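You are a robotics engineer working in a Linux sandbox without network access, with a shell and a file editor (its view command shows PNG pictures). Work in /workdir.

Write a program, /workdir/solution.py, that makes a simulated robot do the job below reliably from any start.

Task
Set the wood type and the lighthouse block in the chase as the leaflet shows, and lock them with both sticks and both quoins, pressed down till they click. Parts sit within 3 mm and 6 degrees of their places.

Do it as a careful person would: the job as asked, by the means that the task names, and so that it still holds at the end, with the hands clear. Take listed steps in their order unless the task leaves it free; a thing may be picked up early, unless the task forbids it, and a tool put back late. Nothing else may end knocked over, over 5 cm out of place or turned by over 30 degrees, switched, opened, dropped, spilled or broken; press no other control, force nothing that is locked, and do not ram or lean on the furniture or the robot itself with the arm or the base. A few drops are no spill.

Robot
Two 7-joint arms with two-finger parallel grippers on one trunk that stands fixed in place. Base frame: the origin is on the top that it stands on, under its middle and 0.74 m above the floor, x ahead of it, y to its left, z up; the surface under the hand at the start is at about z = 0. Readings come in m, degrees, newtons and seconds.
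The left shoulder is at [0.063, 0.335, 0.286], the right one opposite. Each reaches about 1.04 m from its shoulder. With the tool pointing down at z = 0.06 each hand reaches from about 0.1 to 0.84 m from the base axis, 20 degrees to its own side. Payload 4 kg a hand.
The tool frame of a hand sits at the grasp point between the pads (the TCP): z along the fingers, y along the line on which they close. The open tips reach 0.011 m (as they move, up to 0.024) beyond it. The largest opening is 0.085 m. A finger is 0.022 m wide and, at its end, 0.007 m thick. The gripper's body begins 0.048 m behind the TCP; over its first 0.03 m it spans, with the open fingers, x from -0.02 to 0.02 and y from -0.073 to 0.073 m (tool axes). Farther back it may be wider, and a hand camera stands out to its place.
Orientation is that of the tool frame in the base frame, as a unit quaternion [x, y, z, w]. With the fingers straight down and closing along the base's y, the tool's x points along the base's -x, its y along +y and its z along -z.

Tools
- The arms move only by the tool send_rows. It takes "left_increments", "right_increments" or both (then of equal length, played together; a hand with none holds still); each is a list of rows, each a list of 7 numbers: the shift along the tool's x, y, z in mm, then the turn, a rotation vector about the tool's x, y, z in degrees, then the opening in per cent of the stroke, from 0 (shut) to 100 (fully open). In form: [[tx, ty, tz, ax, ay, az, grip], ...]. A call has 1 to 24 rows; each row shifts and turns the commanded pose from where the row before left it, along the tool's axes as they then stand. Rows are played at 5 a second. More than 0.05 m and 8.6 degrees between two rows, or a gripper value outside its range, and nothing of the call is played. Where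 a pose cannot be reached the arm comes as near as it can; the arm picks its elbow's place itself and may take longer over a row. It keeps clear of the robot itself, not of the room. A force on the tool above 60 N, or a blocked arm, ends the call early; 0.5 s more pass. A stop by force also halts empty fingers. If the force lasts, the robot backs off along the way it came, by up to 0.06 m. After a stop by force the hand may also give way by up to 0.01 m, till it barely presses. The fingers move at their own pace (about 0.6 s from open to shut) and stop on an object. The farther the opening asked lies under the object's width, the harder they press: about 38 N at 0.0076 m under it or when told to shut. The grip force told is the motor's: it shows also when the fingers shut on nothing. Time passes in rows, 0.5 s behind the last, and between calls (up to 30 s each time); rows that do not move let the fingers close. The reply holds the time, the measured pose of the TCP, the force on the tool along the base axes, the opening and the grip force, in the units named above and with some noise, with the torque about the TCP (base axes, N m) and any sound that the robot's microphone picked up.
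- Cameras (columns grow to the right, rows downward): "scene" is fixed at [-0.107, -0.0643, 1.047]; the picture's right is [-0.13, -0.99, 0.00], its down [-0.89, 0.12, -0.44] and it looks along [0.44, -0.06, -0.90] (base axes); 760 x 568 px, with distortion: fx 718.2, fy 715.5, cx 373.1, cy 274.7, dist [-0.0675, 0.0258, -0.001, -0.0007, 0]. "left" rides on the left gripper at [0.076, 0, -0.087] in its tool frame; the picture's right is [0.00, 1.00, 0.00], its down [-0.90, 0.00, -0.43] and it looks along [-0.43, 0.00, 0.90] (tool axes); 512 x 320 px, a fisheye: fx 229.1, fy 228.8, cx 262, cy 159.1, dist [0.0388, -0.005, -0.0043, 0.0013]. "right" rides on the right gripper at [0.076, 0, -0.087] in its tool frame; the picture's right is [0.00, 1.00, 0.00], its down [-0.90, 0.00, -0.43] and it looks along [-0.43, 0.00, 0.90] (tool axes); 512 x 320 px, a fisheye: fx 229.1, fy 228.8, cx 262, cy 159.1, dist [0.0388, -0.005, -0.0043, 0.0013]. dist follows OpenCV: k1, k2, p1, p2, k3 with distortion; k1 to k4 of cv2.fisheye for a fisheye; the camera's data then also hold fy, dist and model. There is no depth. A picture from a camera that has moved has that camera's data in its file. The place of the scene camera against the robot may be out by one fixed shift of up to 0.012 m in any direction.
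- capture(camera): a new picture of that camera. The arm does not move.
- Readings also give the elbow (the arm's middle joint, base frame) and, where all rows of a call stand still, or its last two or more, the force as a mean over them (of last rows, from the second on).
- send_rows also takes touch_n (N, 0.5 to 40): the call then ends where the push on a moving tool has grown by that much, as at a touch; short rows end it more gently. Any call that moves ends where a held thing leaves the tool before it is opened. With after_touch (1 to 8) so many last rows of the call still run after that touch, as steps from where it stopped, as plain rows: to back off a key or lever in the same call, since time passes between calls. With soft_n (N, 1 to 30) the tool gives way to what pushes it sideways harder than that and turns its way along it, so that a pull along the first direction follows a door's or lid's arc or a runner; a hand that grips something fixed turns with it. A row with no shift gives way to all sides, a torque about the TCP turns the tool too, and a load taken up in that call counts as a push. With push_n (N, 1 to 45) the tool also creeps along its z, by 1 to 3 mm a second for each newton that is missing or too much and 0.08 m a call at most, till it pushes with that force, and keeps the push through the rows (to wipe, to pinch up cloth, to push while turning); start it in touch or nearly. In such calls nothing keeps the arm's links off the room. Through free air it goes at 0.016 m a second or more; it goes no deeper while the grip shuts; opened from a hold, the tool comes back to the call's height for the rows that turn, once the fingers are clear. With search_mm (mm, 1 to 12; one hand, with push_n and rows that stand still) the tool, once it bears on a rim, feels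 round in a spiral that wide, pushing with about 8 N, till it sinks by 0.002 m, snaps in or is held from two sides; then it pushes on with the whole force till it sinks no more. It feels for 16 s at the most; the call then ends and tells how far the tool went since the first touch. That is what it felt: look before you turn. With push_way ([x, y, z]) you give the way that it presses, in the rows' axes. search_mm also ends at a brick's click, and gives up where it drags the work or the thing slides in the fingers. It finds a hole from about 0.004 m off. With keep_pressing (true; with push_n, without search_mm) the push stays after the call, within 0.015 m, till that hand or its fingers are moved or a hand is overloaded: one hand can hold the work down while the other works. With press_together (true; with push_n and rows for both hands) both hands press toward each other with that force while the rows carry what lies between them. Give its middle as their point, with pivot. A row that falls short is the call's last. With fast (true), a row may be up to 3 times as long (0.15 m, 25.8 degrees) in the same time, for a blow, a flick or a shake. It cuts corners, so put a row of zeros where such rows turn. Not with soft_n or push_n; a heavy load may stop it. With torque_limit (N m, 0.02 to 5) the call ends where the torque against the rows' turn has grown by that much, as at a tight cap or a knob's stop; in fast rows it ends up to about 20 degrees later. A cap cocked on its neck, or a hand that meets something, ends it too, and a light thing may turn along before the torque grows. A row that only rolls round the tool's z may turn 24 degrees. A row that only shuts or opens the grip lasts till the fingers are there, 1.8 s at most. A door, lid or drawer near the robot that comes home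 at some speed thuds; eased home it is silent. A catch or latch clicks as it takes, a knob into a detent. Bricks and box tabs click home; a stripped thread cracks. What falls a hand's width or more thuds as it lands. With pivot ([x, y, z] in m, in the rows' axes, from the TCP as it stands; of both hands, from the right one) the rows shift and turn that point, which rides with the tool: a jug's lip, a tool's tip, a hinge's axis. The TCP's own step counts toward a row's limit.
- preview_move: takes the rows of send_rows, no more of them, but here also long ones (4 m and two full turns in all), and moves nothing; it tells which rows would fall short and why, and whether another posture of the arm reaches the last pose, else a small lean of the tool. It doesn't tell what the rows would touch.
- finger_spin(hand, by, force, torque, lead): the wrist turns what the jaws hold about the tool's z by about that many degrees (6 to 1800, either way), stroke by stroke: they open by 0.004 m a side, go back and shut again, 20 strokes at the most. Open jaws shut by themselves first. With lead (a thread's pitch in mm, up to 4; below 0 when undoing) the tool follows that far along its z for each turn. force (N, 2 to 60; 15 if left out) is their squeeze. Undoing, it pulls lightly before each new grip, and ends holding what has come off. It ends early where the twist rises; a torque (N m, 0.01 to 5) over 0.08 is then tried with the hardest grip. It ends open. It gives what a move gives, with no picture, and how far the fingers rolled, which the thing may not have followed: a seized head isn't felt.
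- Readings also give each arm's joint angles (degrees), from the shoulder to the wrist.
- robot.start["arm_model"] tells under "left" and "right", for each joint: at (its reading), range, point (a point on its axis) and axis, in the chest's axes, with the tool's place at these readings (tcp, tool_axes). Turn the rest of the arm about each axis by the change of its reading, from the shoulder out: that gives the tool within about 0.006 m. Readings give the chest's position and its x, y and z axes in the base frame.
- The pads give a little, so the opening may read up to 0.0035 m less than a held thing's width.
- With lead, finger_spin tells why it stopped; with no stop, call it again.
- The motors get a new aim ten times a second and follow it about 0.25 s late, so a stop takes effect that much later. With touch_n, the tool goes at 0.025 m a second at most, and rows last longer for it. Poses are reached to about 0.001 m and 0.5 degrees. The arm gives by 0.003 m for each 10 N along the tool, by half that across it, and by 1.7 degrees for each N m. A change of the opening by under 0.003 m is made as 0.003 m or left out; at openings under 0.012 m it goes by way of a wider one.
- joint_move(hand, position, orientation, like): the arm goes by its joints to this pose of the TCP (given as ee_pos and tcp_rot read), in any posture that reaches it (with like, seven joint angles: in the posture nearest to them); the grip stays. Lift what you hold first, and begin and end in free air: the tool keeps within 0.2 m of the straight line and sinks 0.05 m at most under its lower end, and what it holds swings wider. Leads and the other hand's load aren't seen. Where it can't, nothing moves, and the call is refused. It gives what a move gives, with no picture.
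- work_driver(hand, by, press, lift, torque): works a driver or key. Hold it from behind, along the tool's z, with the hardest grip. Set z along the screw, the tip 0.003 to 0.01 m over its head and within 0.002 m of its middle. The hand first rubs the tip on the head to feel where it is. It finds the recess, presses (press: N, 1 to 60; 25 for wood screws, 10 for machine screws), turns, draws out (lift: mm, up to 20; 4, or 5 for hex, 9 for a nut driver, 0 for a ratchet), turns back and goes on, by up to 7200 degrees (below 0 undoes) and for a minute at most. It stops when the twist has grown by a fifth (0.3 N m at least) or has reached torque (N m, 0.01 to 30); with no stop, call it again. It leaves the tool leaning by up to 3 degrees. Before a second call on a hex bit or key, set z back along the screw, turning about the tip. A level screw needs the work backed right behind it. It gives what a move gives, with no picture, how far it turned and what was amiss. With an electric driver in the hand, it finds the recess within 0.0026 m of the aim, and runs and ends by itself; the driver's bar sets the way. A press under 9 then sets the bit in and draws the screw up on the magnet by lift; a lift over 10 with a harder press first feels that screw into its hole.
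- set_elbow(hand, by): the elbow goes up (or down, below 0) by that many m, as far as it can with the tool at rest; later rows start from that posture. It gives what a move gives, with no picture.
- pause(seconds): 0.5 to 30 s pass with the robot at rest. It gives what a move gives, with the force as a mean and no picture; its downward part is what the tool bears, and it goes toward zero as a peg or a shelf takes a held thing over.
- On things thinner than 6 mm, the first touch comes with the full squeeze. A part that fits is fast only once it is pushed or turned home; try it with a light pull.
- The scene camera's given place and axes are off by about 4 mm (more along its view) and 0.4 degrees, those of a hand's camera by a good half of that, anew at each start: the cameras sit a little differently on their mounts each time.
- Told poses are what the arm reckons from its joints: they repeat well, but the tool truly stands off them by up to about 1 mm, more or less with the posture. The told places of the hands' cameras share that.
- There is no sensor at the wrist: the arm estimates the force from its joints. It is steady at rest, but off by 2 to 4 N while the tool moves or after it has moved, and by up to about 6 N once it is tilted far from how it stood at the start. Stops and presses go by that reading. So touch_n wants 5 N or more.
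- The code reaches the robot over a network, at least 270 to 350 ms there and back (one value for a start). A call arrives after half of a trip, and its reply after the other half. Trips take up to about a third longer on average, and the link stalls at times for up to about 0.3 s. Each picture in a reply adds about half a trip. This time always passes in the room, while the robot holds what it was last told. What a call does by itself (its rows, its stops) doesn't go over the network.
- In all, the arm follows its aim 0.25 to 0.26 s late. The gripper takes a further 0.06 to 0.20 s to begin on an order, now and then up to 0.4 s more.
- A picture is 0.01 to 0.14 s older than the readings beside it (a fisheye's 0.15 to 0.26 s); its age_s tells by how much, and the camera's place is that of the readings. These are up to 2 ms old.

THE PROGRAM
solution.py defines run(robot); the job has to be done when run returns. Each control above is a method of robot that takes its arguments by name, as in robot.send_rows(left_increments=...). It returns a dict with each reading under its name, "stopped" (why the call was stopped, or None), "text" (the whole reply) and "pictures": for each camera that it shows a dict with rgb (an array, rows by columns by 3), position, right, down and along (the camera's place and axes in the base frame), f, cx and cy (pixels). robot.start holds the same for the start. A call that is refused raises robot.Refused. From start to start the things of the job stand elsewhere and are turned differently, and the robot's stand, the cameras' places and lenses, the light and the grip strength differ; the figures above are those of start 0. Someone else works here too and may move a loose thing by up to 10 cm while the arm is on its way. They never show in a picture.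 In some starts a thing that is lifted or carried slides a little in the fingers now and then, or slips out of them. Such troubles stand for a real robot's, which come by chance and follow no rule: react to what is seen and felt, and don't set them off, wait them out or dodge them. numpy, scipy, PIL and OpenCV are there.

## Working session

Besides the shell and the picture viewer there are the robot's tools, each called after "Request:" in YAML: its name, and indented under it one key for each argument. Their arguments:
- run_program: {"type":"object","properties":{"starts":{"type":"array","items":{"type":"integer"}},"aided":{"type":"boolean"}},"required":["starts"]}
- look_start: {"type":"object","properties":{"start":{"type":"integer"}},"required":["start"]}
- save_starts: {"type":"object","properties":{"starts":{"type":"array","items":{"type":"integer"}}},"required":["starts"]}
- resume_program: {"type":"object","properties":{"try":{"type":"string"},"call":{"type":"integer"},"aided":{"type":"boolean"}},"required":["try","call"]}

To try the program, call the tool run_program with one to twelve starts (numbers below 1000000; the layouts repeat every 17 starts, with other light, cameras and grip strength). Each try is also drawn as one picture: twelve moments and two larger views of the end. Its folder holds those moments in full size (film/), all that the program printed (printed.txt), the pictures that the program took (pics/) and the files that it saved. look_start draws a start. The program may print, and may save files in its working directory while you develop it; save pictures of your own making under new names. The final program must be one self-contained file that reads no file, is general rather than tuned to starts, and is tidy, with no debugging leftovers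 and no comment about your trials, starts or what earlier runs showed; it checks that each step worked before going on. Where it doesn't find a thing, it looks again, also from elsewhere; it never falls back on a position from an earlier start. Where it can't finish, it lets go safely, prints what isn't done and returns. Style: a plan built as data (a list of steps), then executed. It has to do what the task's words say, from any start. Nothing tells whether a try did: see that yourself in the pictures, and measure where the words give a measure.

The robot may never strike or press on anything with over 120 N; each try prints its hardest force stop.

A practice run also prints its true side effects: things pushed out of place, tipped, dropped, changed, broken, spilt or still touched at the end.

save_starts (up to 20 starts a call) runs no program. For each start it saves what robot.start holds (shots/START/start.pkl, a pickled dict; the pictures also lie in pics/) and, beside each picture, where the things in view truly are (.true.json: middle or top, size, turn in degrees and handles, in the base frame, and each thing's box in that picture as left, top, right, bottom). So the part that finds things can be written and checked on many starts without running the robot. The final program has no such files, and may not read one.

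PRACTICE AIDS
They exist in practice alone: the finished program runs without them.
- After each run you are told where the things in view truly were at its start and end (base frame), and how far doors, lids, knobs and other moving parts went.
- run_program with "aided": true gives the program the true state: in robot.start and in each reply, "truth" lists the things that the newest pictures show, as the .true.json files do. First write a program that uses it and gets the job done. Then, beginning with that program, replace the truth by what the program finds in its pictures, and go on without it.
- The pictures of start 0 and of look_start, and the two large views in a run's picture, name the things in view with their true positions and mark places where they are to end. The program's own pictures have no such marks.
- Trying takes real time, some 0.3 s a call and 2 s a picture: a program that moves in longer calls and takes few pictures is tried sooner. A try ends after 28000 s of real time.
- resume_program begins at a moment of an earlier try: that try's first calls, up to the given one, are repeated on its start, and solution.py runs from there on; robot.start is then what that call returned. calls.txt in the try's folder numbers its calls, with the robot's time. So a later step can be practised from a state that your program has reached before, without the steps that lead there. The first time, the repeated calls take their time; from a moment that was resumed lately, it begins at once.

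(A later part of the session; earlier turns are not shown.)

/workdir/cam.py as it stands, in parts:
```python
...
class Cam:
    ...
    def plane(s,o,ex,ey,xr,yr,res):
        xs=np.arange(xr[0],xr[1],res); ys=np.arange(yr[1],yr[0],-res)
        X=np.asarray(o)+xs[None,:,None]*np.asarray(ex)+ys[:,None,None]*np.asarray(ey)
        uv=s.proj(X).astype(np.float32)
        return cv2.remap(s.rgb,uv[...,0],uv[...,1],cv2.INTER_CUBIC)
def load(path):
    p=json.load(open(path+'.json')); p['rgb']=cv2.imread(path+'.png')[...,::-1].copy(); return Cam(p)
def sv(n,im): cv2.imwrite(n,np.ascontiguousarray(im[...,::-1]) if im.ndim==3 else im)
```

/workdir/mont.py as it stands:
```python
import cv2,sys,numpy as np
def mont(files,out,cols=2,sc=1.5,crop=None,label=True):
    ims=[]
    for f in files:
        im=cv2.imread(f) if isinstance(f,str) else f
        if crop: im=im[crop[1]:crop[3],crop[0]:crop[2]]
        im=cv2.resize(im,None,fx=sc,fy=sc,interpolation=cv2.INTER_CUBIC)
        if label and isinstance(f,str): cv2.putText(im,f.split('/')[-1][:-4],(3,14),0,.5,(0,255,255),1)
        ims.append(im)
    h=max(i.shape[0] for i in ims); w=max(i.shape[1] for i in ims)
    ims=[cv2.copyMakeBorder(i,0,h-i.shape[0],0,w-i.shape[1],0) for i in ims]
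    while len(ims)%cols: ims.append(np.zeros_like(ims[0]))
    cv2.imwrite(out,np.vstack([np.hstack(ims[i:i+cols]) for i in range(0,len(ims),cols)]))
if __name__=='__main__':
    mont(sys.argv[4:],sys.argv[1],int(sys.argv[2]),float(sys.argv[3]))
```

```bash
cd /workdir; mkdir -p src
cat > src/a_geom.py <<'E'
"""Set wood type and a lighthouse block in a chase and lock the forme with sticks and quoins.

Lengths are in millimetres, angles in degrees, poses are 4 x 4 matrices in the base frame.
"""
import itertools
from dataclasses import dataclass, field

import cv2
import numpy as np
from scipy.optimize import linear_sum_assignment
from scipy.spatial.transform import Rotation


# ---------------------------------------------------------------------------------------------
# Geometry
# ---------------------------------------------------------------------------------------------

X, Y, Z = np.eye(3)


def frame(rotation=None, origin=(0, 0, 0)):
    pose = np.eye(4)
    if rotation is not None:
        pose[:3, :3] = rotation
    pose[:3, 3] = origin
    return pose


def shift(x=0.0, y=0.0, z=0.0):
    return frame(None, (x, y, z))


def rotation_of(vector):
    """Rotation matrix of a rotation vector given in radians."""
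    return cv2.Rodrigues(np.asarray(vector, float))[0]


def vector_of(rotation):
    return Rotation.from_matrix(rotation).as_rotvec()


def turn(axis, degrees):
    return frame(rotation_of(np.asarray(axis, float) * np.radians(degrees)))


def inverse(pose):
    return frame(pose[:3, :3].T, -pose[:3, :3].T @ pose[:3, 3])


def apply(pose, points):
    return np.asarray(points, float) @ pose[:3, :3].T + pose[:3, 3]


def moved(pose, offset):
    """The pose shifted along the base axes."""
    return frame(pose[:3, :3], pose[:3, 3] + offset)


def yaw_of(pose):
    return np.degrees(np.arctan2(pose[1, 0], pose[0, 0]))


def gap(a, b):
    """Distance and angle between two poses."""
    cosine = (np.trace(a[:3, :3].T @ b[:3, :3]) - 1) / 2
    return np.linalg.norm(a[:3, 3] - b[:3, 3]), np.degrees(np.arccos(np.clip(cosine, -1, 1)))


def between(a, b, share):
    rotation = a[:3, :3] @ rotation_of(share * vector_of(a[:3, :3].T @ b[:3, :3]))
    return frame(rotation, a[:3, 3] + share * (b[:3, 3] - a[:3, 3]))


def unit(vector):
    return vector / (np.linalg.norm(vector, axis=-1, keepdims=True) + 1e-12)


def corners(low, high):
    return np.array(list(itertools.product(*zip(low, high))), float)


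def upright_tool(yaw, pitch=0.0):
    """Tool pointing down; at yaw 0 its camera is on the -x side, and pitch raises the camera."""
    return turn(Z, yaw) @ frame(np.diag([-1.0, 1.0, -1.0])) @ turn(Y, pitch)


class Setback(Exception):
    """Something did not go as planned; the step has to look again and start over."""
E
cat > src/d_arm.py <<'E'


# ---------------------------------------------------------------------------------------------
# Arms
# ---------------------------------------------------------------------------------------------

STROKE = 85.0
JOINT_LOW = np.array([-150, -60, -1, 12, -165, 7, -167])
JOINT_HIGH = np.array([150, 115, 1, 143, 165, 112, 167])


def tip_reach(opening):
    """How far the fingertips stand beyond the TCP; they swing on parallel links."""
    return np.sqrt(57.15 ** 2 - (opening / 2 - 5.5) ** 2) - 32.85


class Arm:
    """One arm, kept in the posture with its elbow straight up."""

    def __init__(self, robot, side):
        self.robot, self.side = robot, side
        model = robot.start["arm_model"][side]
        points = np.array(model["point"]) * 1000
        chest = np.array(robot.start["chest position"]) * 1000
        self.shoulder = chest + (points[0, 0], points[0, 1], points[1, 2])
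        self.upper = np.linalg.norm(points[3] - points[1])
        self.fore = np.linalg.norm(points[5] - points[3])
        self.hand = np.linalg.norm(np.array(model["tcp"]) * 1000 - points[5])
        self.sense = np.sign(model["axis"][0][2])
        self.opening = STROKE
        self.mount = np.eye(4)
        self.read(robot.start)
        self.aim = self.pose

    def read(self, reply):
        side = self.side
        self.pose = frame(Rotation.from_quat(reply[side + "_tcp_rot"]).as_matrix(),
                          np.array(reply[side + "_ee_pos"]) * 1000)
        self.joints = np.array(reply[side + "_joint angles"])
        self.force = np.array(reply[side + "_wrist_force"])
        self.width = reply[side + "_grip_width"] * 1000
        self.squeeze = reply[side + "_finger_force"]
        self.reply = reply

    def solve(self, poses):
        """Joint angles for a stack of tool poses, and whether each lies within the limits."""
        poses = np.asarray(poses).reshape(-1, 4, 4)
        wrist = poses[:, :3, 3] - self.hand * poses[:, :3, 2] - self.shoulder
        reach = np.linalg.norm(wrist, axis=1)
        bend = (reach ** 2 - self.upper ** 2 - self.fore ** 2) / (2 * self.upper * self.fore)
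        elbow = np.arccos(np.clip(bend, -1, 1))
        heading = np.arctan2(wrist[:, 1], wrist[:, 0])
        lift = np.arccos(wrist[:, 2] / reach) - np.arctan2(
            self.fore * np.sin(elbow), self.upper + self.fore * np.cos(elbow))
        forearm = Rotation.from_euler("ZY", np.c_[heading, lift + elbow]).as_matrix()
        rest = forearm.transpose(0, 2, 1) @ poses[:, :3, :3] * (-1, -1, 1)
        joints = np.degrees(np.c_[
            self.sense * heading, lift, 0 * lift, elbow,
            -self.sense * np.arctan2(rest[:, 1, 2], rest[:, 0, 2]),
            np.arccos(np.clip(rest[:, 2, 2], -1, 1)),
            -self.sense * np.arctan2(rest[:, 2, 1], -rest[:, 2, 0])])
        return joints, ((joints >= JOINT_LOW) & (joints <= JOINT_HIGH)).all(axis=1)

    def reaches(self, poses):
        """Whether the arm can pass through these poses without a wrist joint wrapping round."""
        joints, within = self.solve(poses)
        return within.all() and np.abs(np.diff(joints, axis=0)).max(initial=0) < 100

    def forward(self, joints):
        return (frame(None, self.shoulder) @ turn(Z, self.sense * joints[0]) @ turn(Y, joints[1])
                @ shift(z=self.upper) @ turn(Y, joints[3]) @ shift(z=self.fore)
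                @ turn(Z, -self.sense * joints[4]) @ turn(Y, joints[5])
                @ turn(Z, 180 - self.sense * joints[6]) @ shift(z=self.hand))

    def swing(self, start, goal):
        """Poses from start to goal, even in the joints and never lower than the straight line."""
        (first, last), _ = self.solve([start, goal])
        count = max(2, int(np.abs(last - first).max() / 8) + 1)
        path = []
        for share in np.arange(1, count) / count:
            pose = self.forward(first + share * (last - first))
            pose[2, 3] = max(pose[2, 3], start[2, 3] + share * (goal[2, 3] - start[2, 3]))
            path.append(pose)
        return path + [goal]

    def row(self, before, after):
        step = inverse(before) @ after
        values = [*step[:3, 3], *np.degrees(vector_of(step[:3, :3])), self.opening / STROKE * 100]
        return [float(value) for value in values]

    def send(self, rows, **options):
        self.read(self.robot.send_rows(**{self.side + "_increments": rows}, **options))
        return self.reply["stopped"]

    def follow(self, path, step=45.0, angle=8.2, **options):
        """Move through the poses in straight pieces. Returns why the arm stopped early, if it did."""
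        marks = [self.aim]
        for goal in path:
            start = marks[-1]
            distance, degrees = gap(start, goal)
            count = max(1, int(np.ceil(max(distance / step, degrees / angle))))
            marks += [between(start, goal, (k + 1) / count) for k in range(count)]
        rows = [self.row(a, b) for a, b in zip(marks, marks[1:])]
        for first in range(0, len(rows), 24):
            stopped = self.send(rows[first:first + 24], **options)
            if stopped:
                self.aim = self.pose
                return stopped
        distance, degrees = gap(self.pose, marks[-1])
        fell_short = (distance > 3 or degrees > 2) and np.linalg.norm(self.force) < 7
        self.aim = self.pose if fell_short else marks[-1]
        return "the arm fell short" if fell_short else None

    def fingers(self, opening):
        self.opening = float(np.clip(opening, 0, STROKE))
        self.send([self.row(self.aim, self.aim)])

    def unfold(self, goal):
        """Go to a pose high in free air by the joints, taking up the elbow-up posture."""
        self.read(self.robot.joint_move(
            hand=self.side, position=(goal[:3, 3] / 1000).tolist(),
            orientation=Rotation.from_matrix(goal[:3, :3]).as_quat().tolist(),
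            like=self.solve(goal)[0][0].tolist()))
        self.aim = self.pose
E
cat > build.py <<'E'
import glob
open('/workdir/main.py','w').write(''.join(open(f).read() for f in sorted(glob.glob('/workdir/src/*.py'))))
E
cat > rec.py <<'E'
import pickle, time, numpy as np
class Rec:
    """records every call of the robot"""
    def __init__(s,robot): s._r=robot; s.start=robot.start; s.Refused=robot.Refused; s.log=[('start',{},dict(robot.start))]; s.tag=None
    def __getattr__(s,n):
        f=getattr(s._r,n)
        def g(**k):
            r=f(**k); d=dict(r); d['tag']=s.tag; s.log.append((n,k,d)); return r
        return g
    def save(s,n='log.pkl'): pickle.dump(s.log,open(n,'wb'))
E
python3 build.py
cat > solution.py <<'E'
import sys; sys.path.insert(0,'/workdir')
from main import *; from rec import Rec
np.set_printoptions(precision=2,suppress=True,linewidth=150)
def run(robot):
    r=Rec(robot)
    try: go(r)
    finally: r.save()
def err(a,T): return np.r_[a.pose[:3,3]-T[:3,3],np.degrees(vector_of(a.pose[:3,:3]@T[:3,:3].T))]
def go(r):
    L,R=Arm(r,'left'),Arm(r,'right')
    for a,s in((L,1),(R,-1)):
        a.follow([frame(a.aim[:3,:3],(330,s*330,360))])
        T=shift(280,s*400,330)@upright_tool(90*s); a.unfold(T); print(a.joints,a.solve(T),gap(a.forward(a.solve(T)[0][0]),T))
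    T=shift(345,-117,80)@upright_tool(100); print(R.follow(R.swing(R.aim,T)),err(R,T),R.joints,R.solve(T)[0])
    for k in range(3): R.read(r.pause(seconds=1)); print('pause',err(R,T))
    rs=np.random.RandomState(0)
    for j in range(3):
        T=moved(T,rs.randn(3)*(8,8,3)); R.follow([T],step=5); print('move',err(R,T))
        for k in range(4):
            R.follow([moved(R.aim,T[:3,3]-R.pose[:3,3])]); print('  corr',err(R,T),err(R,R.aim)[:3])
    for k in range(8):
        R.follow([moved(R.aim,(0,.2,0))]); print('  step',err(R,T),err(R,R.aim)[:3])
    for k in range(6):
        R.follow([moved(R.aim,(0,0,-2))],step=.7); print('  down',err(R,R.aim))
    for w in (44,47,50,48,17,20): R.fingers(w); print(w,R.width)
    R.fingers(85)
    for yaw in (90,180):
        T=shift(330,-150,230)@upright_tool(yaw+90); print(R.follow(R.swing(R.aim,T)))
        T=shift(330,-20,140)@upright_tool(90,0)@turn(Y,0); 
        T=shift(330,-10,200)@upright_tool(-90,-60)
        if not L.reaches([T]): T=shift(330,-10,200)@upright_tool(-90,-45)
        print(T,L.solve(T)); print(L.follow(L.swing(L.aim,T)),L.joints)
        for w in (85,30,0): R.fingers(w); r.capture(camera='left'); r.capture(camera='right')
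        r.capture(camera='scene')
E
python3 -c "
from main import *; from truth import *
class R: start=start(0)
np.set_printoptions(precision=2,suppress=True,linewidth=150)
for s in('left','right'):
    a=Arm(R,s); print(a.joints,a.solve(a.pose),a.upper,a.fore,a.hand,gap(a.forward(a.solve(a.pose)[0][0]),a.pose))
a=Arm(R,'left')
for y in(90,-90):
  for p in(60,-60): T=shift(330,-10,200)@upright_tool(y,p); print(y,p,T[:3,2],T[:3,0],a.solve(T))
"
```

```text
[ 32.4  40.4  -4.5  51.7   2.9  87.9 144.1] (array([[ 34.43,  40.27,   0.  ,  51.75,   0.  ,  87.99, 145.57]]), array([ True])) 420.7425459826947 314.4283066137653 309.5002100160838 (np.float64(1.8085625078342744e-13), np.float64(0.0))
[110.6 -40.3  76.4 104.9  39.1  87.1 139.4] (array([[  -6.56,    6.12,    0.  ,  103.43,   -0.01,   70.34, -173.55]]), array([False])) 420.9369786559503 314.48944338403476 309.50042003202515 (np.float64(8.038873388460929e-14), np.float64(0.0))
90 60 [-0.   -0.87 -0.5 ] [-0.   -0.5   0.87] (array([[ 14.92,  27.8 ,   0.  , 136.86, -95.65,  57.24, 162.3 ]]), array([ True]))
90 -60 [ 0.    0.87 -0.5 ] [-0.   -0.5  -0.87] (array([[ 66.06,  63.1 ,   0.  ,  49.6 ,  24.63, 122.49,  26.35]]), array([False]))
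-90 60 [-0.    0.87 -0.5 ] [-0.    0.5   0.87] (array([[  66.06,   63.1 ,    0.  ,   49.6 ,   24.63,  122.49, -153.65]]), array([False]))
-90 -60 [ 0.   -0.87 -0.5 ] [-0.    0.5  -0.87] (array([[ 14.92,  27.8 ,   0.  , 136.86, -95.65,  57.24, -17.7 ]]), array([ True]))
```

```bash
cd /workdir; sed -i 's/T=shift(330,-150,230)@upright_tool(yaw+90)/T=shift(330,-130,150)@upright_tool(yaw)/' solution.py; cat > last.sh <<'E'
R=$(ls -d /workdir/runs/* | tail -1); echo $R; cut -c1-${1:-250} $R/printed.txt
E
```

```text
(no output)
```

Request:
run_program:
  starts: [0]

```text
start 0: the program ran to its end; ended at 100 s after 70 calls; force stops 0; side effects: none; picture: runs/004_start0/film.png
truly, at the start (base frame, m): iron chase middle [0.345, -0.117, 0.01], turned -105.0 degrees; letter w block middle [0.284, 0.27, 0.021], turned -59.0 degrees; letter o block middle [0.388, 0.138, 0.021], turned -91.0 degrees; letter l block middle [0.443, 0.176, 0.021], turned 26.0 degrees; letter e block middle [0.471, 0.269, 0.012], turned 67.0 degrees; letter d block middle [0.35, 0.288, 0.021], turned 153.0 degrees; letter i block middle [0.206, 0.164, 0.021], turned -169.0 degrees; letter t block middle [0.258, 0.127, 0.021], turned -75.0 degrees; lighthouse block middle [0.4, -0.338, 0.021], turned 90.0 degrees; short stick middle [0.417, -0.507, 0.019], turned 118.0 degrees; long stick middle [0.286, -0.496, 0.019], turned -38.0 degrees; short quoin middle [0.43, -0.416, 0.016], turned -101.0 degrees; long quoin middle [0.297, -0.321, 0.016], turned -104.0 degrees; forme leaflet middle [0.588, -0.147, 0.133], turned -89.0 degrees; furniture board middle [0.34, -0.4, 0.005], turned -90.0 degrees; type board middle [0.322, 0.185, 0.005], turned -85.0 degrees
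truly, at the end (base frame, m): iron chase middle [0.345, -0.117, 0.01], turned -105.0 degrees; letter w block middle [0.284, 0.27, 0.021], turned -59.0 degrees; letter o block middle [0.388, 0.138, 0.021], turned -91.0 degrees; letter l block middle [0.443, 0.176, 0.021], turned 26.0 degrees; letter e block middle [0.471, 0.269, 0.012], turned 67.0 degrees; letter d block middle [0.35, 0.288, 0.021], turned 153.0 degrees; letter i block middle [0.206, 0.164, 0.021], turned -169.0 degrees; letter t block middle [0.258, 0.127, 0.021], turned -75.0 degrees; lighthouse block middle [0.4, -0.338, 0.021], turned 90.0 degrees; short stick middle [0.417, -0.507, 0.019], turned 118.0 degrees; long stick middle [0.286, -0.496, 0.019], turned -38.0 degrees; short quoin middle [0.43, -0.416, 0.016], turned -101.0 degrees; long quoin middle [0.297, -0.321, 0.016], turned -104.0 degrees; forme leaflet middle [0.588, -0.147, 0.133], turned -89.0 degrees; type board middle [0.322, 0.185, 0.005], turned -85.0 degrees; furniture board middle [0.34, -0.4, 0.005], turned -90.0 degrees
.6   0.24  0.1  -0.1 ] [  38.4   27.4    2.4  121.5   -2.5   31.1 -114.2] [[  36.77   27.47    0.    121.6    -0.     30.93 -116.77]]
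pause [-0.1   1.2   0.9   0.31  0.19 -0.02]
pause [-0.2   1.2   0.9   0.31  0.19 -0.02]
pause [-0.2   1.2   0.9   0.31  0.19 -0.02]
move [ 0.19  0.9   0.86  0.31  0.19 -0.02]
  corr [-0.21 -0.    0.26  0.31  0.19 -0.02] [-0.02  0.9   1.13]
  corr [-0.31  0.1   0.26  0.31  0.19 -0.02] [-0.34  1.    1.39]
  corr [-0.31  0.1   0.26  0.31  0.19 -0.02] [-0.65  1.09  1.66]
  corr [ 0.79 -0.4  -0.94  0.31  0.19 -0.02] [0.14 0.69 0.72]
move [-0.24  1.36  0.4   0.31  0.19 -0.02]
  corr [ 1.06 -0.44  0.3   0.31  0.19 -0.02] [0.82 0.92 0.69]
  corr [-0.44 -0.24  0.2   0.31  0.19 -0.02] [0.38 0.67 0.89]
  corr [-0.34 -0.24  0.2   0.31  0.19 -0.02] [0.04 0.43 1.08]
  corr [-0.54  1.06  0.2   0.31  0.19 -0.02] [-0.5   1.49  1.28]
move [ 0.06  1.07  0.61  0.31  0.19 -0.02]
  corr [-0.04  0.27  0.61  0.31  0.19 -0.02] [0.02 1.34 1.21]
  corr [ 0.06  0.27 -0.29  0.31  0.19 -0.02] [0.08 1.61 0.92]
  corr [ 0.16  0.27 -0.19  0.31  0.19 -0.02] [0.24 1.88 0.72]
  corr [-0.24 -0.73 -0.39  0.31  0.19 -0.02] [-0.    1.15  0.33]
  step [-0.24 -0.73 -0.39  0.31  0.19 -0.02] [-0.    0.95  0.33]
  step [-0.24 -0.73 -0.39  0.31  0.19 -0.02] [-0.    0.75  0.33]
  step [-0.04  0.27 -0.29  0.31  0.19 -0.02] [0.2  1.55 0.43]
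  step [-0.14  0.17 -0.39  0.31  0.19 -0.02] [0.1  1.25 0.33]
  step [-0.14  0.17 -0.39  0.31  0.19 -0.02] [0.1  1.05 0.33]
  step [-0.14  0.17 -0.39  0.31  0.19 -0.02] [0.1  0.85 0.33]
  step [-0.14  0.17 -0.39  0.31  0.19 -0.02] [0.1  0.65 0.33]
  step [ 0.26  1.17  0.61  0.31  0.19 -0.02] [0.5  1.45 1.33]
  down [-0.3   0.85  0.63  0.31  0.19 -0.02]
  down [-0.2   0.95  0.53  0.31  0.19 -0.02]
  down [-0.4   0.85  0.53  0.31  0.19 -0.02]
  down [-0.3   0.95  0.53  0.31  0.19 -0.02]
  down [-0.3   0.75  0.33  0.31  0.19 -0.02]
  down [-0.2   1.05  0.33  0.31  0.19 -0.02]
44 44.8
47 47.7
50 50.9
48 47.7
17 16.8
20 19.5
None
[[ -0.     1.     0.   330.  ]
 [  0.5    0.    -0.87 -10.  ]
 [ -0.87   0.    -0.5  200.  ]
 [  0.     0.     0.     1.  ]] (array([[ 14.92,  27.8 ,   0.  , 136.86, -95.65,  57.24, -17.7 ]]), array([ True]))
None [  5.9  28.7 -11.4 136.6 -95.6  51.7 -17.5]
None
[[ -0.     1.     0.   330.  ]
 [  0.5    0.    -0.87 -10.  ]
 [ -0.87   0.    -0.5  200.  ]
 [  0.     0.     0.     1.  ]] (array([[ 14.92,  27.8 ,   0.  , 136.86, -95.65,  57.24, -17.7 ]]), array([ True]))
None [  5.9  28.6 -11.4 136.6 -95.5  51.7 -17.4]
```

```bash
cd /workdir; sh last.sh | head -50; R=$(ls -d runs/* | tail -1); F=$(ls $R/pics/*_left.png | tail -6); python3 mont.py v/a.png 3 1.8 $F; python3 - <<'E'
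import glob,mont
R=sorted(glob.glob('runs/*'))[-1]
mont.mont(sorted(glob.glob(R+'/pics/*_left.png'))[1:],'v/a.png',3,2.2,crop=(140,0,380,230))
E
```

```text
/workdir/runs/004_start0
[-15.  -10.9   2.5 111.8   0.4  78.9 107.5] (array([[-17.65, -10.66,  -0.  , 111.62,   0.  ,  79.04, 107.65]]), array([ True])) (np.float64(1.797546735911271e-13), np.float64(1.2074182697257333e-06))
[-15.7 -10.8   1.5 111.6   0.6  79.  107.2] (array([[-17.65, -10.66,  -0.  , 111.65,  -0.  ,  79.01, 107.65]]), array([ True])) (np.float64(2.4116620165382783e-13), np.float64(0.0))
None [-0.6   1.5   0.6   0.24  0.1  -0.1 ] [  38.4   27.4    2.4  121.5   -2.5   31.1 -114.2] [[  36.77   27.47    0.    121.6    -0.     30.93 -116.77]]
pause [-0.1   1.2   0.9   0.31  0.19 -0.02]
pause [-0.2   1.2   0.9   0.31  0.19 -0.02]
pause [-0.2   1.2   0.9   0.31  0.19 -0.02]
move [ 0.19  0.9   0.86  0.31  0.19 -0.02]
  corr [-0.21 -0.    0.26  0.31  0.19 -0.02] [-0.02  0.9   1.13]
  corr [-0.31  0.1   0.26  0.31  0.19 -0.02] [-0.34  1.    1.39]
  corr [-0.31  0.1   0.26  0.31  0.19 -0.02] [-0.65  1.09  1.66]
  corr [ 0.79 -0.4  -0.94  0.31  0.19 -0.02] [0.14 0.69 0.72]
move [-0.24  1.36  0.4   0.31  0.19 -0.02]
  corr [ 1.06 -0.44  0.3   0.31  0.19 -0.02] [0.82 0.92 0.69]
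  corr [-0.44 -0.24  0.2   0.31  0.19 -0.02] [0.38 0.67 0.89]
  corr [-0.34 -0.24  0.2   0.31  0.19 -0.02] [0.04 0.43 1.08]
  corr [-0.54  1.06  0.2   0.31  0.19 -0.02] [-0.5   1.49  1.28]
move [ 0.06  1.07  0.61  0.31  0.19 -0.02]
  corr [-0.04  0.27  0.61  0.31  0.19 -0.02] [0.02 1.34 1.21]
  corr [ 0.06  0.27 -0.29  0.31  0.19 -0.02] [0.08 1.61 0.92]
  corr [ 0.16  0.27 -0.19  0.31  0.19 -0.02] [0.24 1.88 0.72]
  corr [-0.24 -0.73 -0.39  0.31  0.19 -0.02] [-0.    1.15  0.33]
  step [-0.24 -0.73 -0.39  0.31  0.19 -0.02] [-0.    0.95  0.33]
  step [-0.24 -0.73 -0.39  0.31  0.19 -0.02] [-0.    0.75  0.33]
  step [-0.04  0.27 -0.29  0.31  0.19 -0.02] [0.2  1.55 0.43]
  step [-0.14  0.17 -0.39  0.31  0.19 -0.02] [0.1  1.25 0.33]
  step [-0.14  0.17 -0.39  0.31  0.19 -0.02] [0.1  1.05 0.33]
  step [-0.14  0.17 -0.39  0.31  0.19 -0.02] [0.1  0.85 0.33]
  step [-0.14  0.17 -0.39  0.31  0.19 -0.02] [0.1  0.65 0.33]
  step [ 0.26  1.17  0.61  0.31  0.19 -0.02] [0.5  1.45 1.33]
  down [-0.3   0.85  0.63  0.31  0.19 -0.02]
  down [-0.2   0.95  0.53  0.31  0.19 -0.02]
  down [-0.4   0.85  0.53  0.31  0.19 -0.02]
  down [-0.3   0.95  0.53  0.31  0.19 -0.02]
  down [-0.3   0.75  0.33  0.31  0.19 -0.02]
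  down [-0.2   1.05  0.33  0.31  0.19 -0.02]
44 44.8
47 47.7
50 50.9
48 47.7
17 16.8
20 19.5
None
[[ -0.     1.     0.   330.  ]
 [  0.5    0.    -0.87 -10.  ]
 [ -0.87   0.    -0.5  200.  ]
 [  0.     0.     0.     1.  ]] (array([[ 14.92,  27.8 ,   0.  , 136.86, -95.65,  57.24, -17.7 ]]), array([ True]))
None [  5.9  28.7 -11.4 136.6 -95.6  51.7 -17.5]
None
[[ -0.     1.     0.   330.  ]
```

View /workdir/v/a.png

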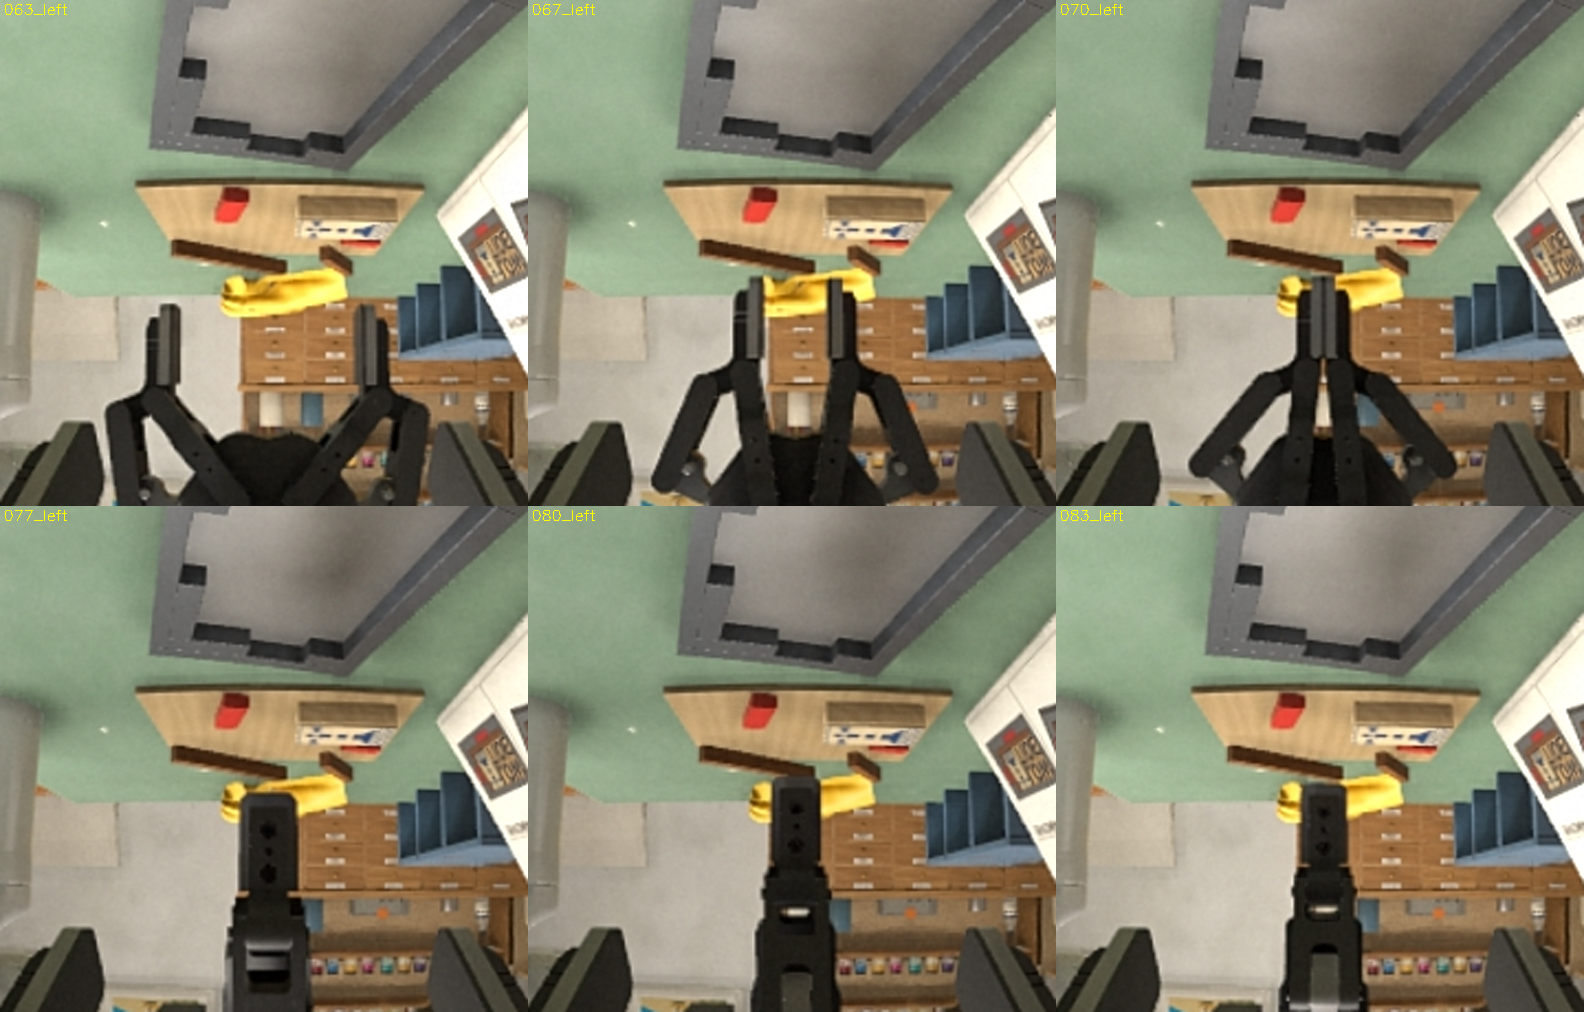

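```bash
cd /workdir; python3 - <<'E'
import pickle,numpy as np
np.set_printoptions(precision=2,suppress=True,linewidth=150)
L=pickle.load(open('runs/004_start0/log.pkl','rb'))
for n,k,r in L[5:40]:
    if 'right_ee_pos' in r: print(n[:5],np.sum(k.get('right_increments',[[0]*7]),0)[:3],np.array(r['right_ee_pos'])*1000,r['right_tcp_rot'],r['right_joint angles'])
E
python3 - <<'E'
import sys; sys.path.insert(0,'/workdir')
from cam import *; import glob
F=sorted(glob.glob('/workdir/runs/004_start0/pics/*_left.png'))[1:]
ims=[]
for f in F[:3]:
    im=load(f[:-4]).plane([330,-130+5,150]*np.array(.001),[1,0,0],[0,0,1],(-.085,.085),(-.03,.05),.0002)
    im=(255*(im/255.)**.6).astype(np.uint8)
    for x in range(-80,85,10): cv2.line(im,((x+85)*5,0),((x+85)*5,400),(255,0,0) if x==0 else (120,120,0)); cv2.putText(im,str(x),((x+85)*5,24),0,.4,(255,255,0))
    for y in range(-30,50,10): cv2.line(im,(0,(50-y)*5),(850,(50-y)*5),(120,120,0)); cv2.putText(im,str(y),(14,(50-y)*5),0,.4,(255,255,0))
    ims.append(im)
sv('/workdir/v/a.png',np.vstack(ims))
E
```

```text
send_ [ 87.9  -96.81 204.22] [ 369.1 -167.9  126.5] [0.903, -0.43, -0.002, -0.002] [23.8, 21.0, -4.3, 119.7, 1.9, 39.3, -80.2]
send_ [-56.56  -2.11  46.05] [ 344.4 -115.5   80.6] [0.765, -0.643, -0.002, -0.001] [38.4, 27.4, 2.4, 121.5, -2.5, 31.1, -114.2]
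pause [0 0 0] [ 344.9 -115.8   80.9] [0.766, -0.643, -0.003, -0.001] [38.2, 27.3, 2.3, 121.6, -2.6, 31.1, -113.9]
pause [0 0 0] [ 344.8 -115.8   80.9] [0.766, -0.643, -0.003, -0.001] [38.2, 27.3, 2.3, 121.6, -2.6, 31.1, -113.9]
pause [0 0 0] [ 344.8 -115.8   80.9] [0.766, -0.643, -0.003, -0.001] [38.2, 27.3, 2.3, 121.6, -2.6, 31.1, -113.9]
send_ [ -0.7  -14.45  -2.94] [ 359.3 -112.9   83.8] [0.766, -0.643, -0.003, -0.001] [37.3, 28.1, 2.4, 119.0, -2.6, 33.1, -113.0]
send_ [0.85 0.34 0.86] [ 358.9 -113.8   83.2] [0.766, -0.643, -0.003, -0.001] [37.2, 28.1, 2.4, 119.2, -2.6, 32.7, -112.9]
send_ [ 0.04 -0.21  0.26] [ 358.8 -113.7   83.2] [0.766, -0.643, -0.003, -0.001] [37.2, 28.1, 2.4, 119.2, -2.6, 32.8, -112.9]
send_ [ 0.15 -0.29  0.26] [ 358.8 -113.7   83.2] [0.766, -0.643, -0.003, -0.001] [37.2, 28.1, 2.4, 119.2, -2.6, 32.8, -112.9]
send_ [ 0.15 -0.29  0.26] [ 359.9 -114.2   82. ] [0.766, -0.643, -0.003, -0.001] [37.1, 28.3, 2.4, 119.1, -2.6, 32.6, -112.8]
send_ [-12.79 -19.8    1.28] [376.8 -97.5  80.4] [0.766, -0.643, -0.003, -0.001] [37.8, 30.5, 2.6, 114.8, -2.8, 34.8, -113.1]
send_ [ 1.38 -0.    0.4 ] [378.1 -99.3  80.3] [0.766, -0.643, -0.003, -0.001] [37.4, 30.4, 2.6, 114.9, -2.8, 34.6, -112.9]
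send_ [-0.62  0.97  0.3 ] [376.6 -99.1  80.2] [0.766, -0.643, -0.003, -0.001] [37.6, 30.4, 2.6, 115.0, -2.8, 34.6, -113.0]
send_ [-0.16 -0.47  0.2 ] [376.7 -99.1  80.2] [0.766, -0.643, -0.003, -0.001] [37.6, 30.4, 2.6, 115.0, -2.8, 34.6, -113.0]
send_ [-0.18 -0.38  0.2 ] [376.5 -97.8  80.2] [0.766, -0.643, -0.003, -0.001] [37.7, 30.5, 2.6, 114.9, -2.8, 34.6, -113.1]
send_ [ 2.09 -7.39 -0.77] [384.7 -99.   80.3] [0.766, -0.643, -0.003, -0.001] [36.9, 30.9, 2.6, 113.8, -2.9, 35.3, -112.3]
send_ [1.04 0.24 0.61] [384.6 -99.8  80.3] [0.766, -0.643, -0.003, -0.001] [36.8, 30.9, 2.6, 113.9, -2.9, 35.2, -112.2]
send_ [0.27 0.01 0.61] [384.7 -99.8  79.4] [0.766, -0.643, -0.003, -0.001] [36.8, 31.0, 2.6, 114.0, -2.9, 35.0, -112.2]
send_ [ 0.25  0.11 -0.29] [384.8 -99.8  79.5] [0.766, -0.643, -0.003, -0.001] [36.8, 31.0, 2.6, 114.0, -2.9, 35.0, -112.2]
send_ [ 0.24  0.2  -0.19] [ 384.4 -100.8   79.3] [0.766, -0.643, -0.003, -0.001] [36.7, 31.0, 2.6, 114.1, -2.9, 35.0, -112.1]
send_ [-0.2  -0.03  0.  ] [ 384.4 -100.8   79.3] [0.766, -0.643, -0.003, -0.001] [36.7, 31.0, 2.6, 114.1, -2.9, 35.0, -112.1]
send_ [-0.2  -0.03  0.  ] [ 384.4 -100.8   79.3] [0.766, -0.643, -0.003, -0.001] [36.7, 31.0, 2.6, 114.1, -2.9, 35.0, -112.1]
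send_ [-0.2  -0.03  0.  ] [384.6 -99.8  79.4] [0.766, -0.643, -0.003, -0.001] [36.9, 31.0, 2.7, 114.0, -2.9, 35.0, -112.2]
send_ [-0.2  -0.03  0.  ] [384.5 -99.9  79.3] [0.766, -0.643, -0.003, -0.001] [36.8, 31.0, 2.7, 114.0, -2.9, 35.0, -112.2]
send_ [-0.2  -0.03  0.  ] [384.5 -99.9  79.3] [0.766, -0.643, -0.003, -0.001] [36.8, 31.0, 2.7, 114.0, -2.9, 35.0, -112.2]
send_ [-0.2  -0.03  0.  ] [384.5 -99.9  79.3] [0.766, -0.643, -0.003, -0.001] [36.8, 31.0, 2.7, 114.0, -2.9, 35.0, -112.2]
send_ [-0.2  -0.03  0.  ] [384.5 -99.9  79.3] [0.766, -0.643, -0.003, -0.001] [36.8, 31.0, 2.7, 114.0, -2.9, 35.0, -112.2]
send_ [-0.2  -0.03  0.  ] [384.9 -98.9  80.3] [0.766, -0.643, -0.003, -0.001] [37.0, 31.0, 2.7, 113.8, -2.9, 35.3, -112.3]
send_ [0. 0. 2.] [384.1 -99.5  77.6] [0.766, -0.643, -0.003, -0.001] [37.0, 31.2, 2.7, 114.1, -2.9, 34.8, -112.2]
send_ [0. 0. 2.] [384.2 -99.4  75.5] [0.766, -0.643, -0.003, -0.001] [36.9, 31.5, 2.7, 114.2, -3.0, 34.4, -112.2]
send_ [0. 0. 2.] [384.  -99.5  73.5] [0.766, -0.643, -0.003, -0.001] [36.9, 31.7, 2.7, 114.2, -3.0, 34.1, -112.1]
send_ [0. 0. 2.] [384.1 -99.4  71.5] [0.766, -0.643, -0.003, -0.001] [36.9, 32.0, 2.7, 114.3, -3.1, 33.7, -112.1]
send_ [0. 0. 2.] [384.1 -99.6  69.3] [0.766, -0.643, -0.003, -0.001] [36.9, 32.3, 2.6, 114.4, -3.1, 33.4, -112.1]
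send_ [0. 0. 2.] [384.2 -99.3  67.3] [0.766, -0.643, -0.003, -0.001] [36.9, 32.5, 2.6, 114.5, -3.1, 33.0, -112.0]
send_ [0. 0. 0.] [384.3 -99.3  67.4] [0.766, -0.643, -0.003, -0.001] [36.9, 32.5, 2.6, 114.5, -3.1, 33.0, -112.0]
```

View /workdir/v/a.png

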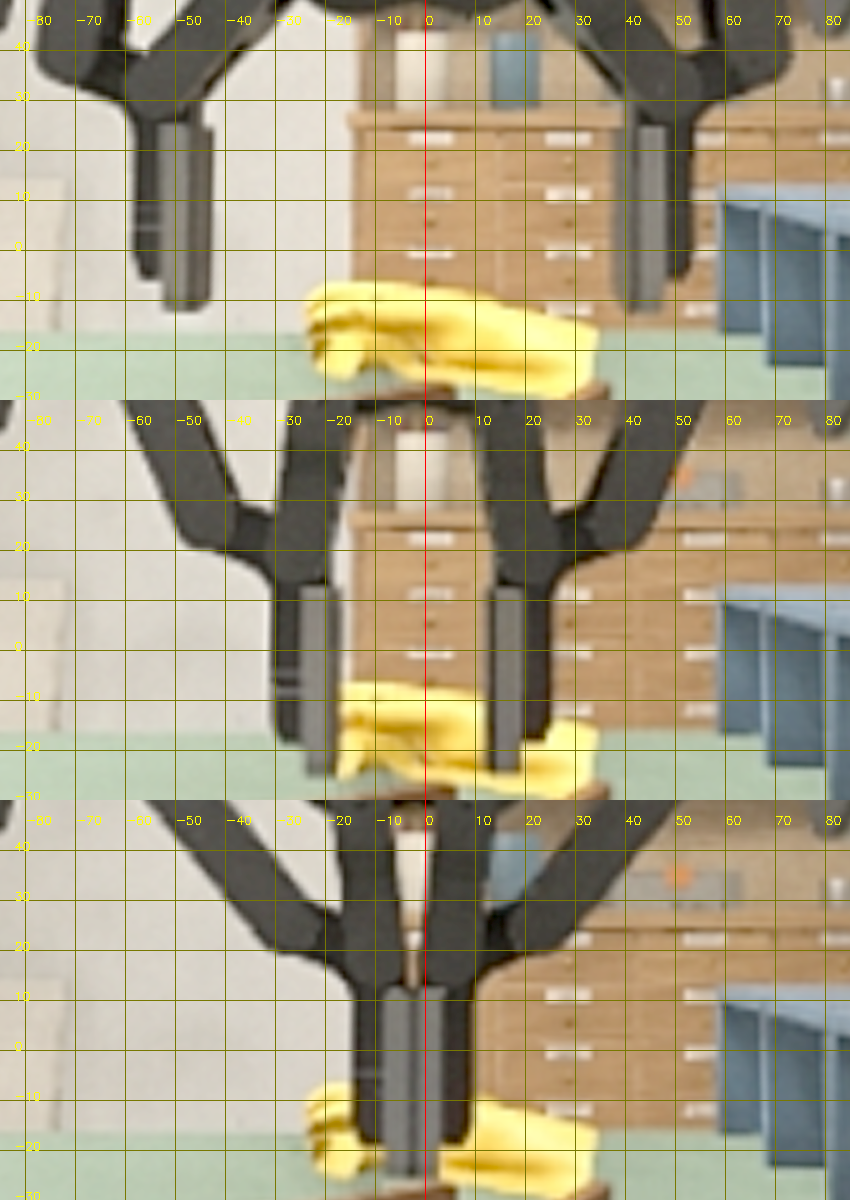

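```bash
cd /workdir
cat > src/e_room.py <<'E'


# ---------------------------------------------------------------------------------------------
# Clearance
# ---------------------------------------------------------------------------------------------

CAMERA_AT = np.array([76.0, 0.0, -87.0])
CAMERA_AIM = np.array([-0.58, 0.0, 0.815])

# Spheres (x, y, z, radius) in the tool frame: linkage, housing, camera and wrist.
HAND_SPHERES = np.array(
    [(0, y, -66, 21) for y in (-54, -27, 0, 27, 54)]
    + [(0, 0, -105, 42), (0, 0, -145, 44), (0, 0, -195, 48), (0, 0, -250, 48), (0, 0, -310, 55)]
    + [(82, 0, -100, 23), (66, 0, -130, 22), (55, -25, -165, 28), (55, 25, -165, 28)], float)


def finger_back(height):
    """Thickness of a finger at some height above its tip."""
    return np.where(height <= 6.0, 7.0, 12.5 + 0.5 * (height - 6.0))


def finger_points(opening):
    heights = np.array([0, 6, 6.1, 13, 20, 28, 36, 45.0])
    points = [(x, side * (opening / 2 + share * back), tip_reach(opening) - height)
              for side in (-1, 1) for height, back in zip(heights, finger_back(heights))
              for share in (0, 1) for x in (-11, -4, 4, 11)]
    return np.array(points)


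@dataclass
class Box:
    pose: np.ndarray
    half: np.ndarray

    @staticmethod
    def spanning(low, high, pose=np.eye(4)):
        low, high = np.array(low, float), np.array(high, float)
        return Box(pose @ shift(*(low + high) / 2), (high - low) / 2)

    def distance(self, points):
        over = np.abs((points - self.pose[:3, 3]) @ self.pose[:3, :3]) - self.half
        return np.linalg.norm(np.maximum(over, 0), axis=-1) + np.minimum(over.max(axis=-1), 0)


def clearance(poses, points, boxes, radii=0.0, table=True):
    """For each pose, the least distance from the points that it carries to the boxes and the table."""
    poses = np.asarray(poses).reshape(-1, 4, 4)
    placed = points @ poses[:, :3, :3].transpose(0, 2, 1) + poses[:, None, :3, 3]
    least = (placed[..., 2] - radii).min(axis=1) if table else np.full(len(poses), 1e3)
    centre = placed.mean(axis=1)
    spread = np.linalg.norm(points - points.mean(axis=0), axis=1).max() + np.max(radii)
    for box in boxes:
        near = box.distance(centre) - spread < np.minimum(least, 30)
        if near.any():
            least[near] = np.minimum(least[near], (box.distance(placed[near]) - radii).min(axis=1))
    return least


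def hand_clearance(poses, boxes):
    return clearance(poses, HAND_SPHERES[:, :3], boxes, HAND_SPHERES[:, 3])


def looking_at(point, distance, yaw, pitch):
    """The tool pose that has a point in the free middle of the hand camera's picture."""
    pose = upright_tool(yaw, pitch)
    return moved(pose, point - apply(pose, CAMERA_AT + distance * CAMERA_AIM))
E
sed -i 's/CAMERA_AIM = .*/CAMERA_AIM = np.array([-0.24, 0.0, 0.97])/' src/e_room.py
python3 build.py
cat > solution.py <<'E'
import sys; sys.path.insert(0,'/workdir')
from main import *; from rec import Rec
np.set_printoptions(precision=2,suppress=True,linewidth=150)
def run(robot):
    r=Rec(robot)
    try: go(r)
    finally: r.save()
def go(r):
    tr={t['name']:t for t in r.start['truth']}
    L,R=Arm(r,'left'),Arm(r,'right')
    def upd(x):
        for t in x['truth']: tr[t['name']]=t
    def cap(a,tag): r.tag=tag; upd(r.capture(camera=a.side))
    def to(a,T):
        s=a.follow(a.swing(a.aim,T))
        if s: print('STOP',s,a.joints,a.solve(T))
    park={}
    for a,s in((L,1),(R,-1)):
        a.follow([moved(a.aim,(-30,0,40)),frame(a.aim[:3,:3],(340,s*330,360))])
        park[a]=shift(260,s*470,330)@upright_tool(90*s); a.unfold(park[a])
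    for a,s,ys in((L,1,(400,290,180,70,-40)),(R,-1,(-570,-460,-350,-240,-130))):
        for y in ys:
            to(a,looking_at((300,y,0),295,90*s,14)); cap(a,'survey')
        to(a,park[a])
    lf=tr['forme leaflet']
    leaf=Box.spanning((-215,0,-200),(215,310,0),shift(lf['centre'][0]*1000,lf['centre'][1]*1000,0)@turn(Z,lf['yaw'])@shift(y=-96.5)@turn(X,62))
    boxes=[leaf,Box.spanning((520,-900,0),(900,900,130)),Box.spanning((-150,-45,0),(75,45,130)),Box.spanning((-150,-45,0),(10,45,900)),Box.spanning((10,280,0),(110,380,350)),Box.spanning((10,-380,0),(110,-280,350))]
    def cands(a,p,dist,pitches):
        out=[]
        for pt in pitches:
            for yaw in range(0,360,15):
                T=looking_at(p,dist,yaw,pt)
                if a.reaches([T]) and hand_clearance(T,boxes)[0]>10 and clearance(T,finger_points(85),boxes)[0]>15 and clearance(T,finger_points(85),[])[0]>45: out.append((a.solve(T)[0][0],T,pt))
        return out
    c=np.array(tr['iron chase']['centre'])*1000
    for a in (L,R):
        first=True
        for pt,js in((0,(-150,-60,30,120)),(35,(90,-90))):
            C=cands(a,c,185,[pt]) or cands(a,c,240,[pt])
            for j in js:
                if C:
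                    T=min(C,key=lambda x:abs(x[0][6]-j))[1]
                    if first: to(a,moved(T,(0,0,80))); first=False
                    to(a,T); cap(a,'chase')
        for n,t in list(tr.items()):
            if ('letter' in n)==(a is L) and ('block' in n or 'stick' in n or 'quoin' in n):
                p=np.array(tr[n]['centre'])*1000; C=cands(a,p,170,[-15,0,15,30,45]); dirs=[]
                for k in range(2):
                    q=a.solve(a.aim)[0][0]
                    def cost(x):
                        d=x[1][:3,:3]@CAMERA_AIM
                        return np.abs(x[0]-q).max()/100+sum(max(0,40-np.degrees(np.arccos(min(1,d@e))))/10 for e in dirs)+max(0,.9+d[2])*10
                    T=min(C,key=cost)[1]; dirs.append(T[:3,:3]@CAMERA_AIM); to(a,T); cap(a,n)
        to(a,moved(a.aim,(0,0,80))); to(a,park[a])
    if abs(r.start['left_ee_pos'][0]-.5435)<2e-4 and abs(tr['iron chase']['yaw']+105)<2:
        C=shift(c[0],c[1],0)@turn(Z,-105); R.fingers(0); r.tag='hull'
        to(R,C@shift(0,-80,150)@upright_tool(180))
        for d in (8.5,10.5,12.5,14.5,16.5,18.5,20.5):
            R.follow([C@shift(0,-71.5-d,50)@upright_tool(180)]); R.follow([moved(R.aim,(0,0,-7))]); s=R.follow([moved(R.aim,(0,0,-19))],step=.8,touch_n=6); print(d,bool(s),R.pose[2,3]-23.9,R.force); R.follow([moved(R.aim,(0,0,50-R.aim[2,3]))])
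E
```

```text
(no output)
```

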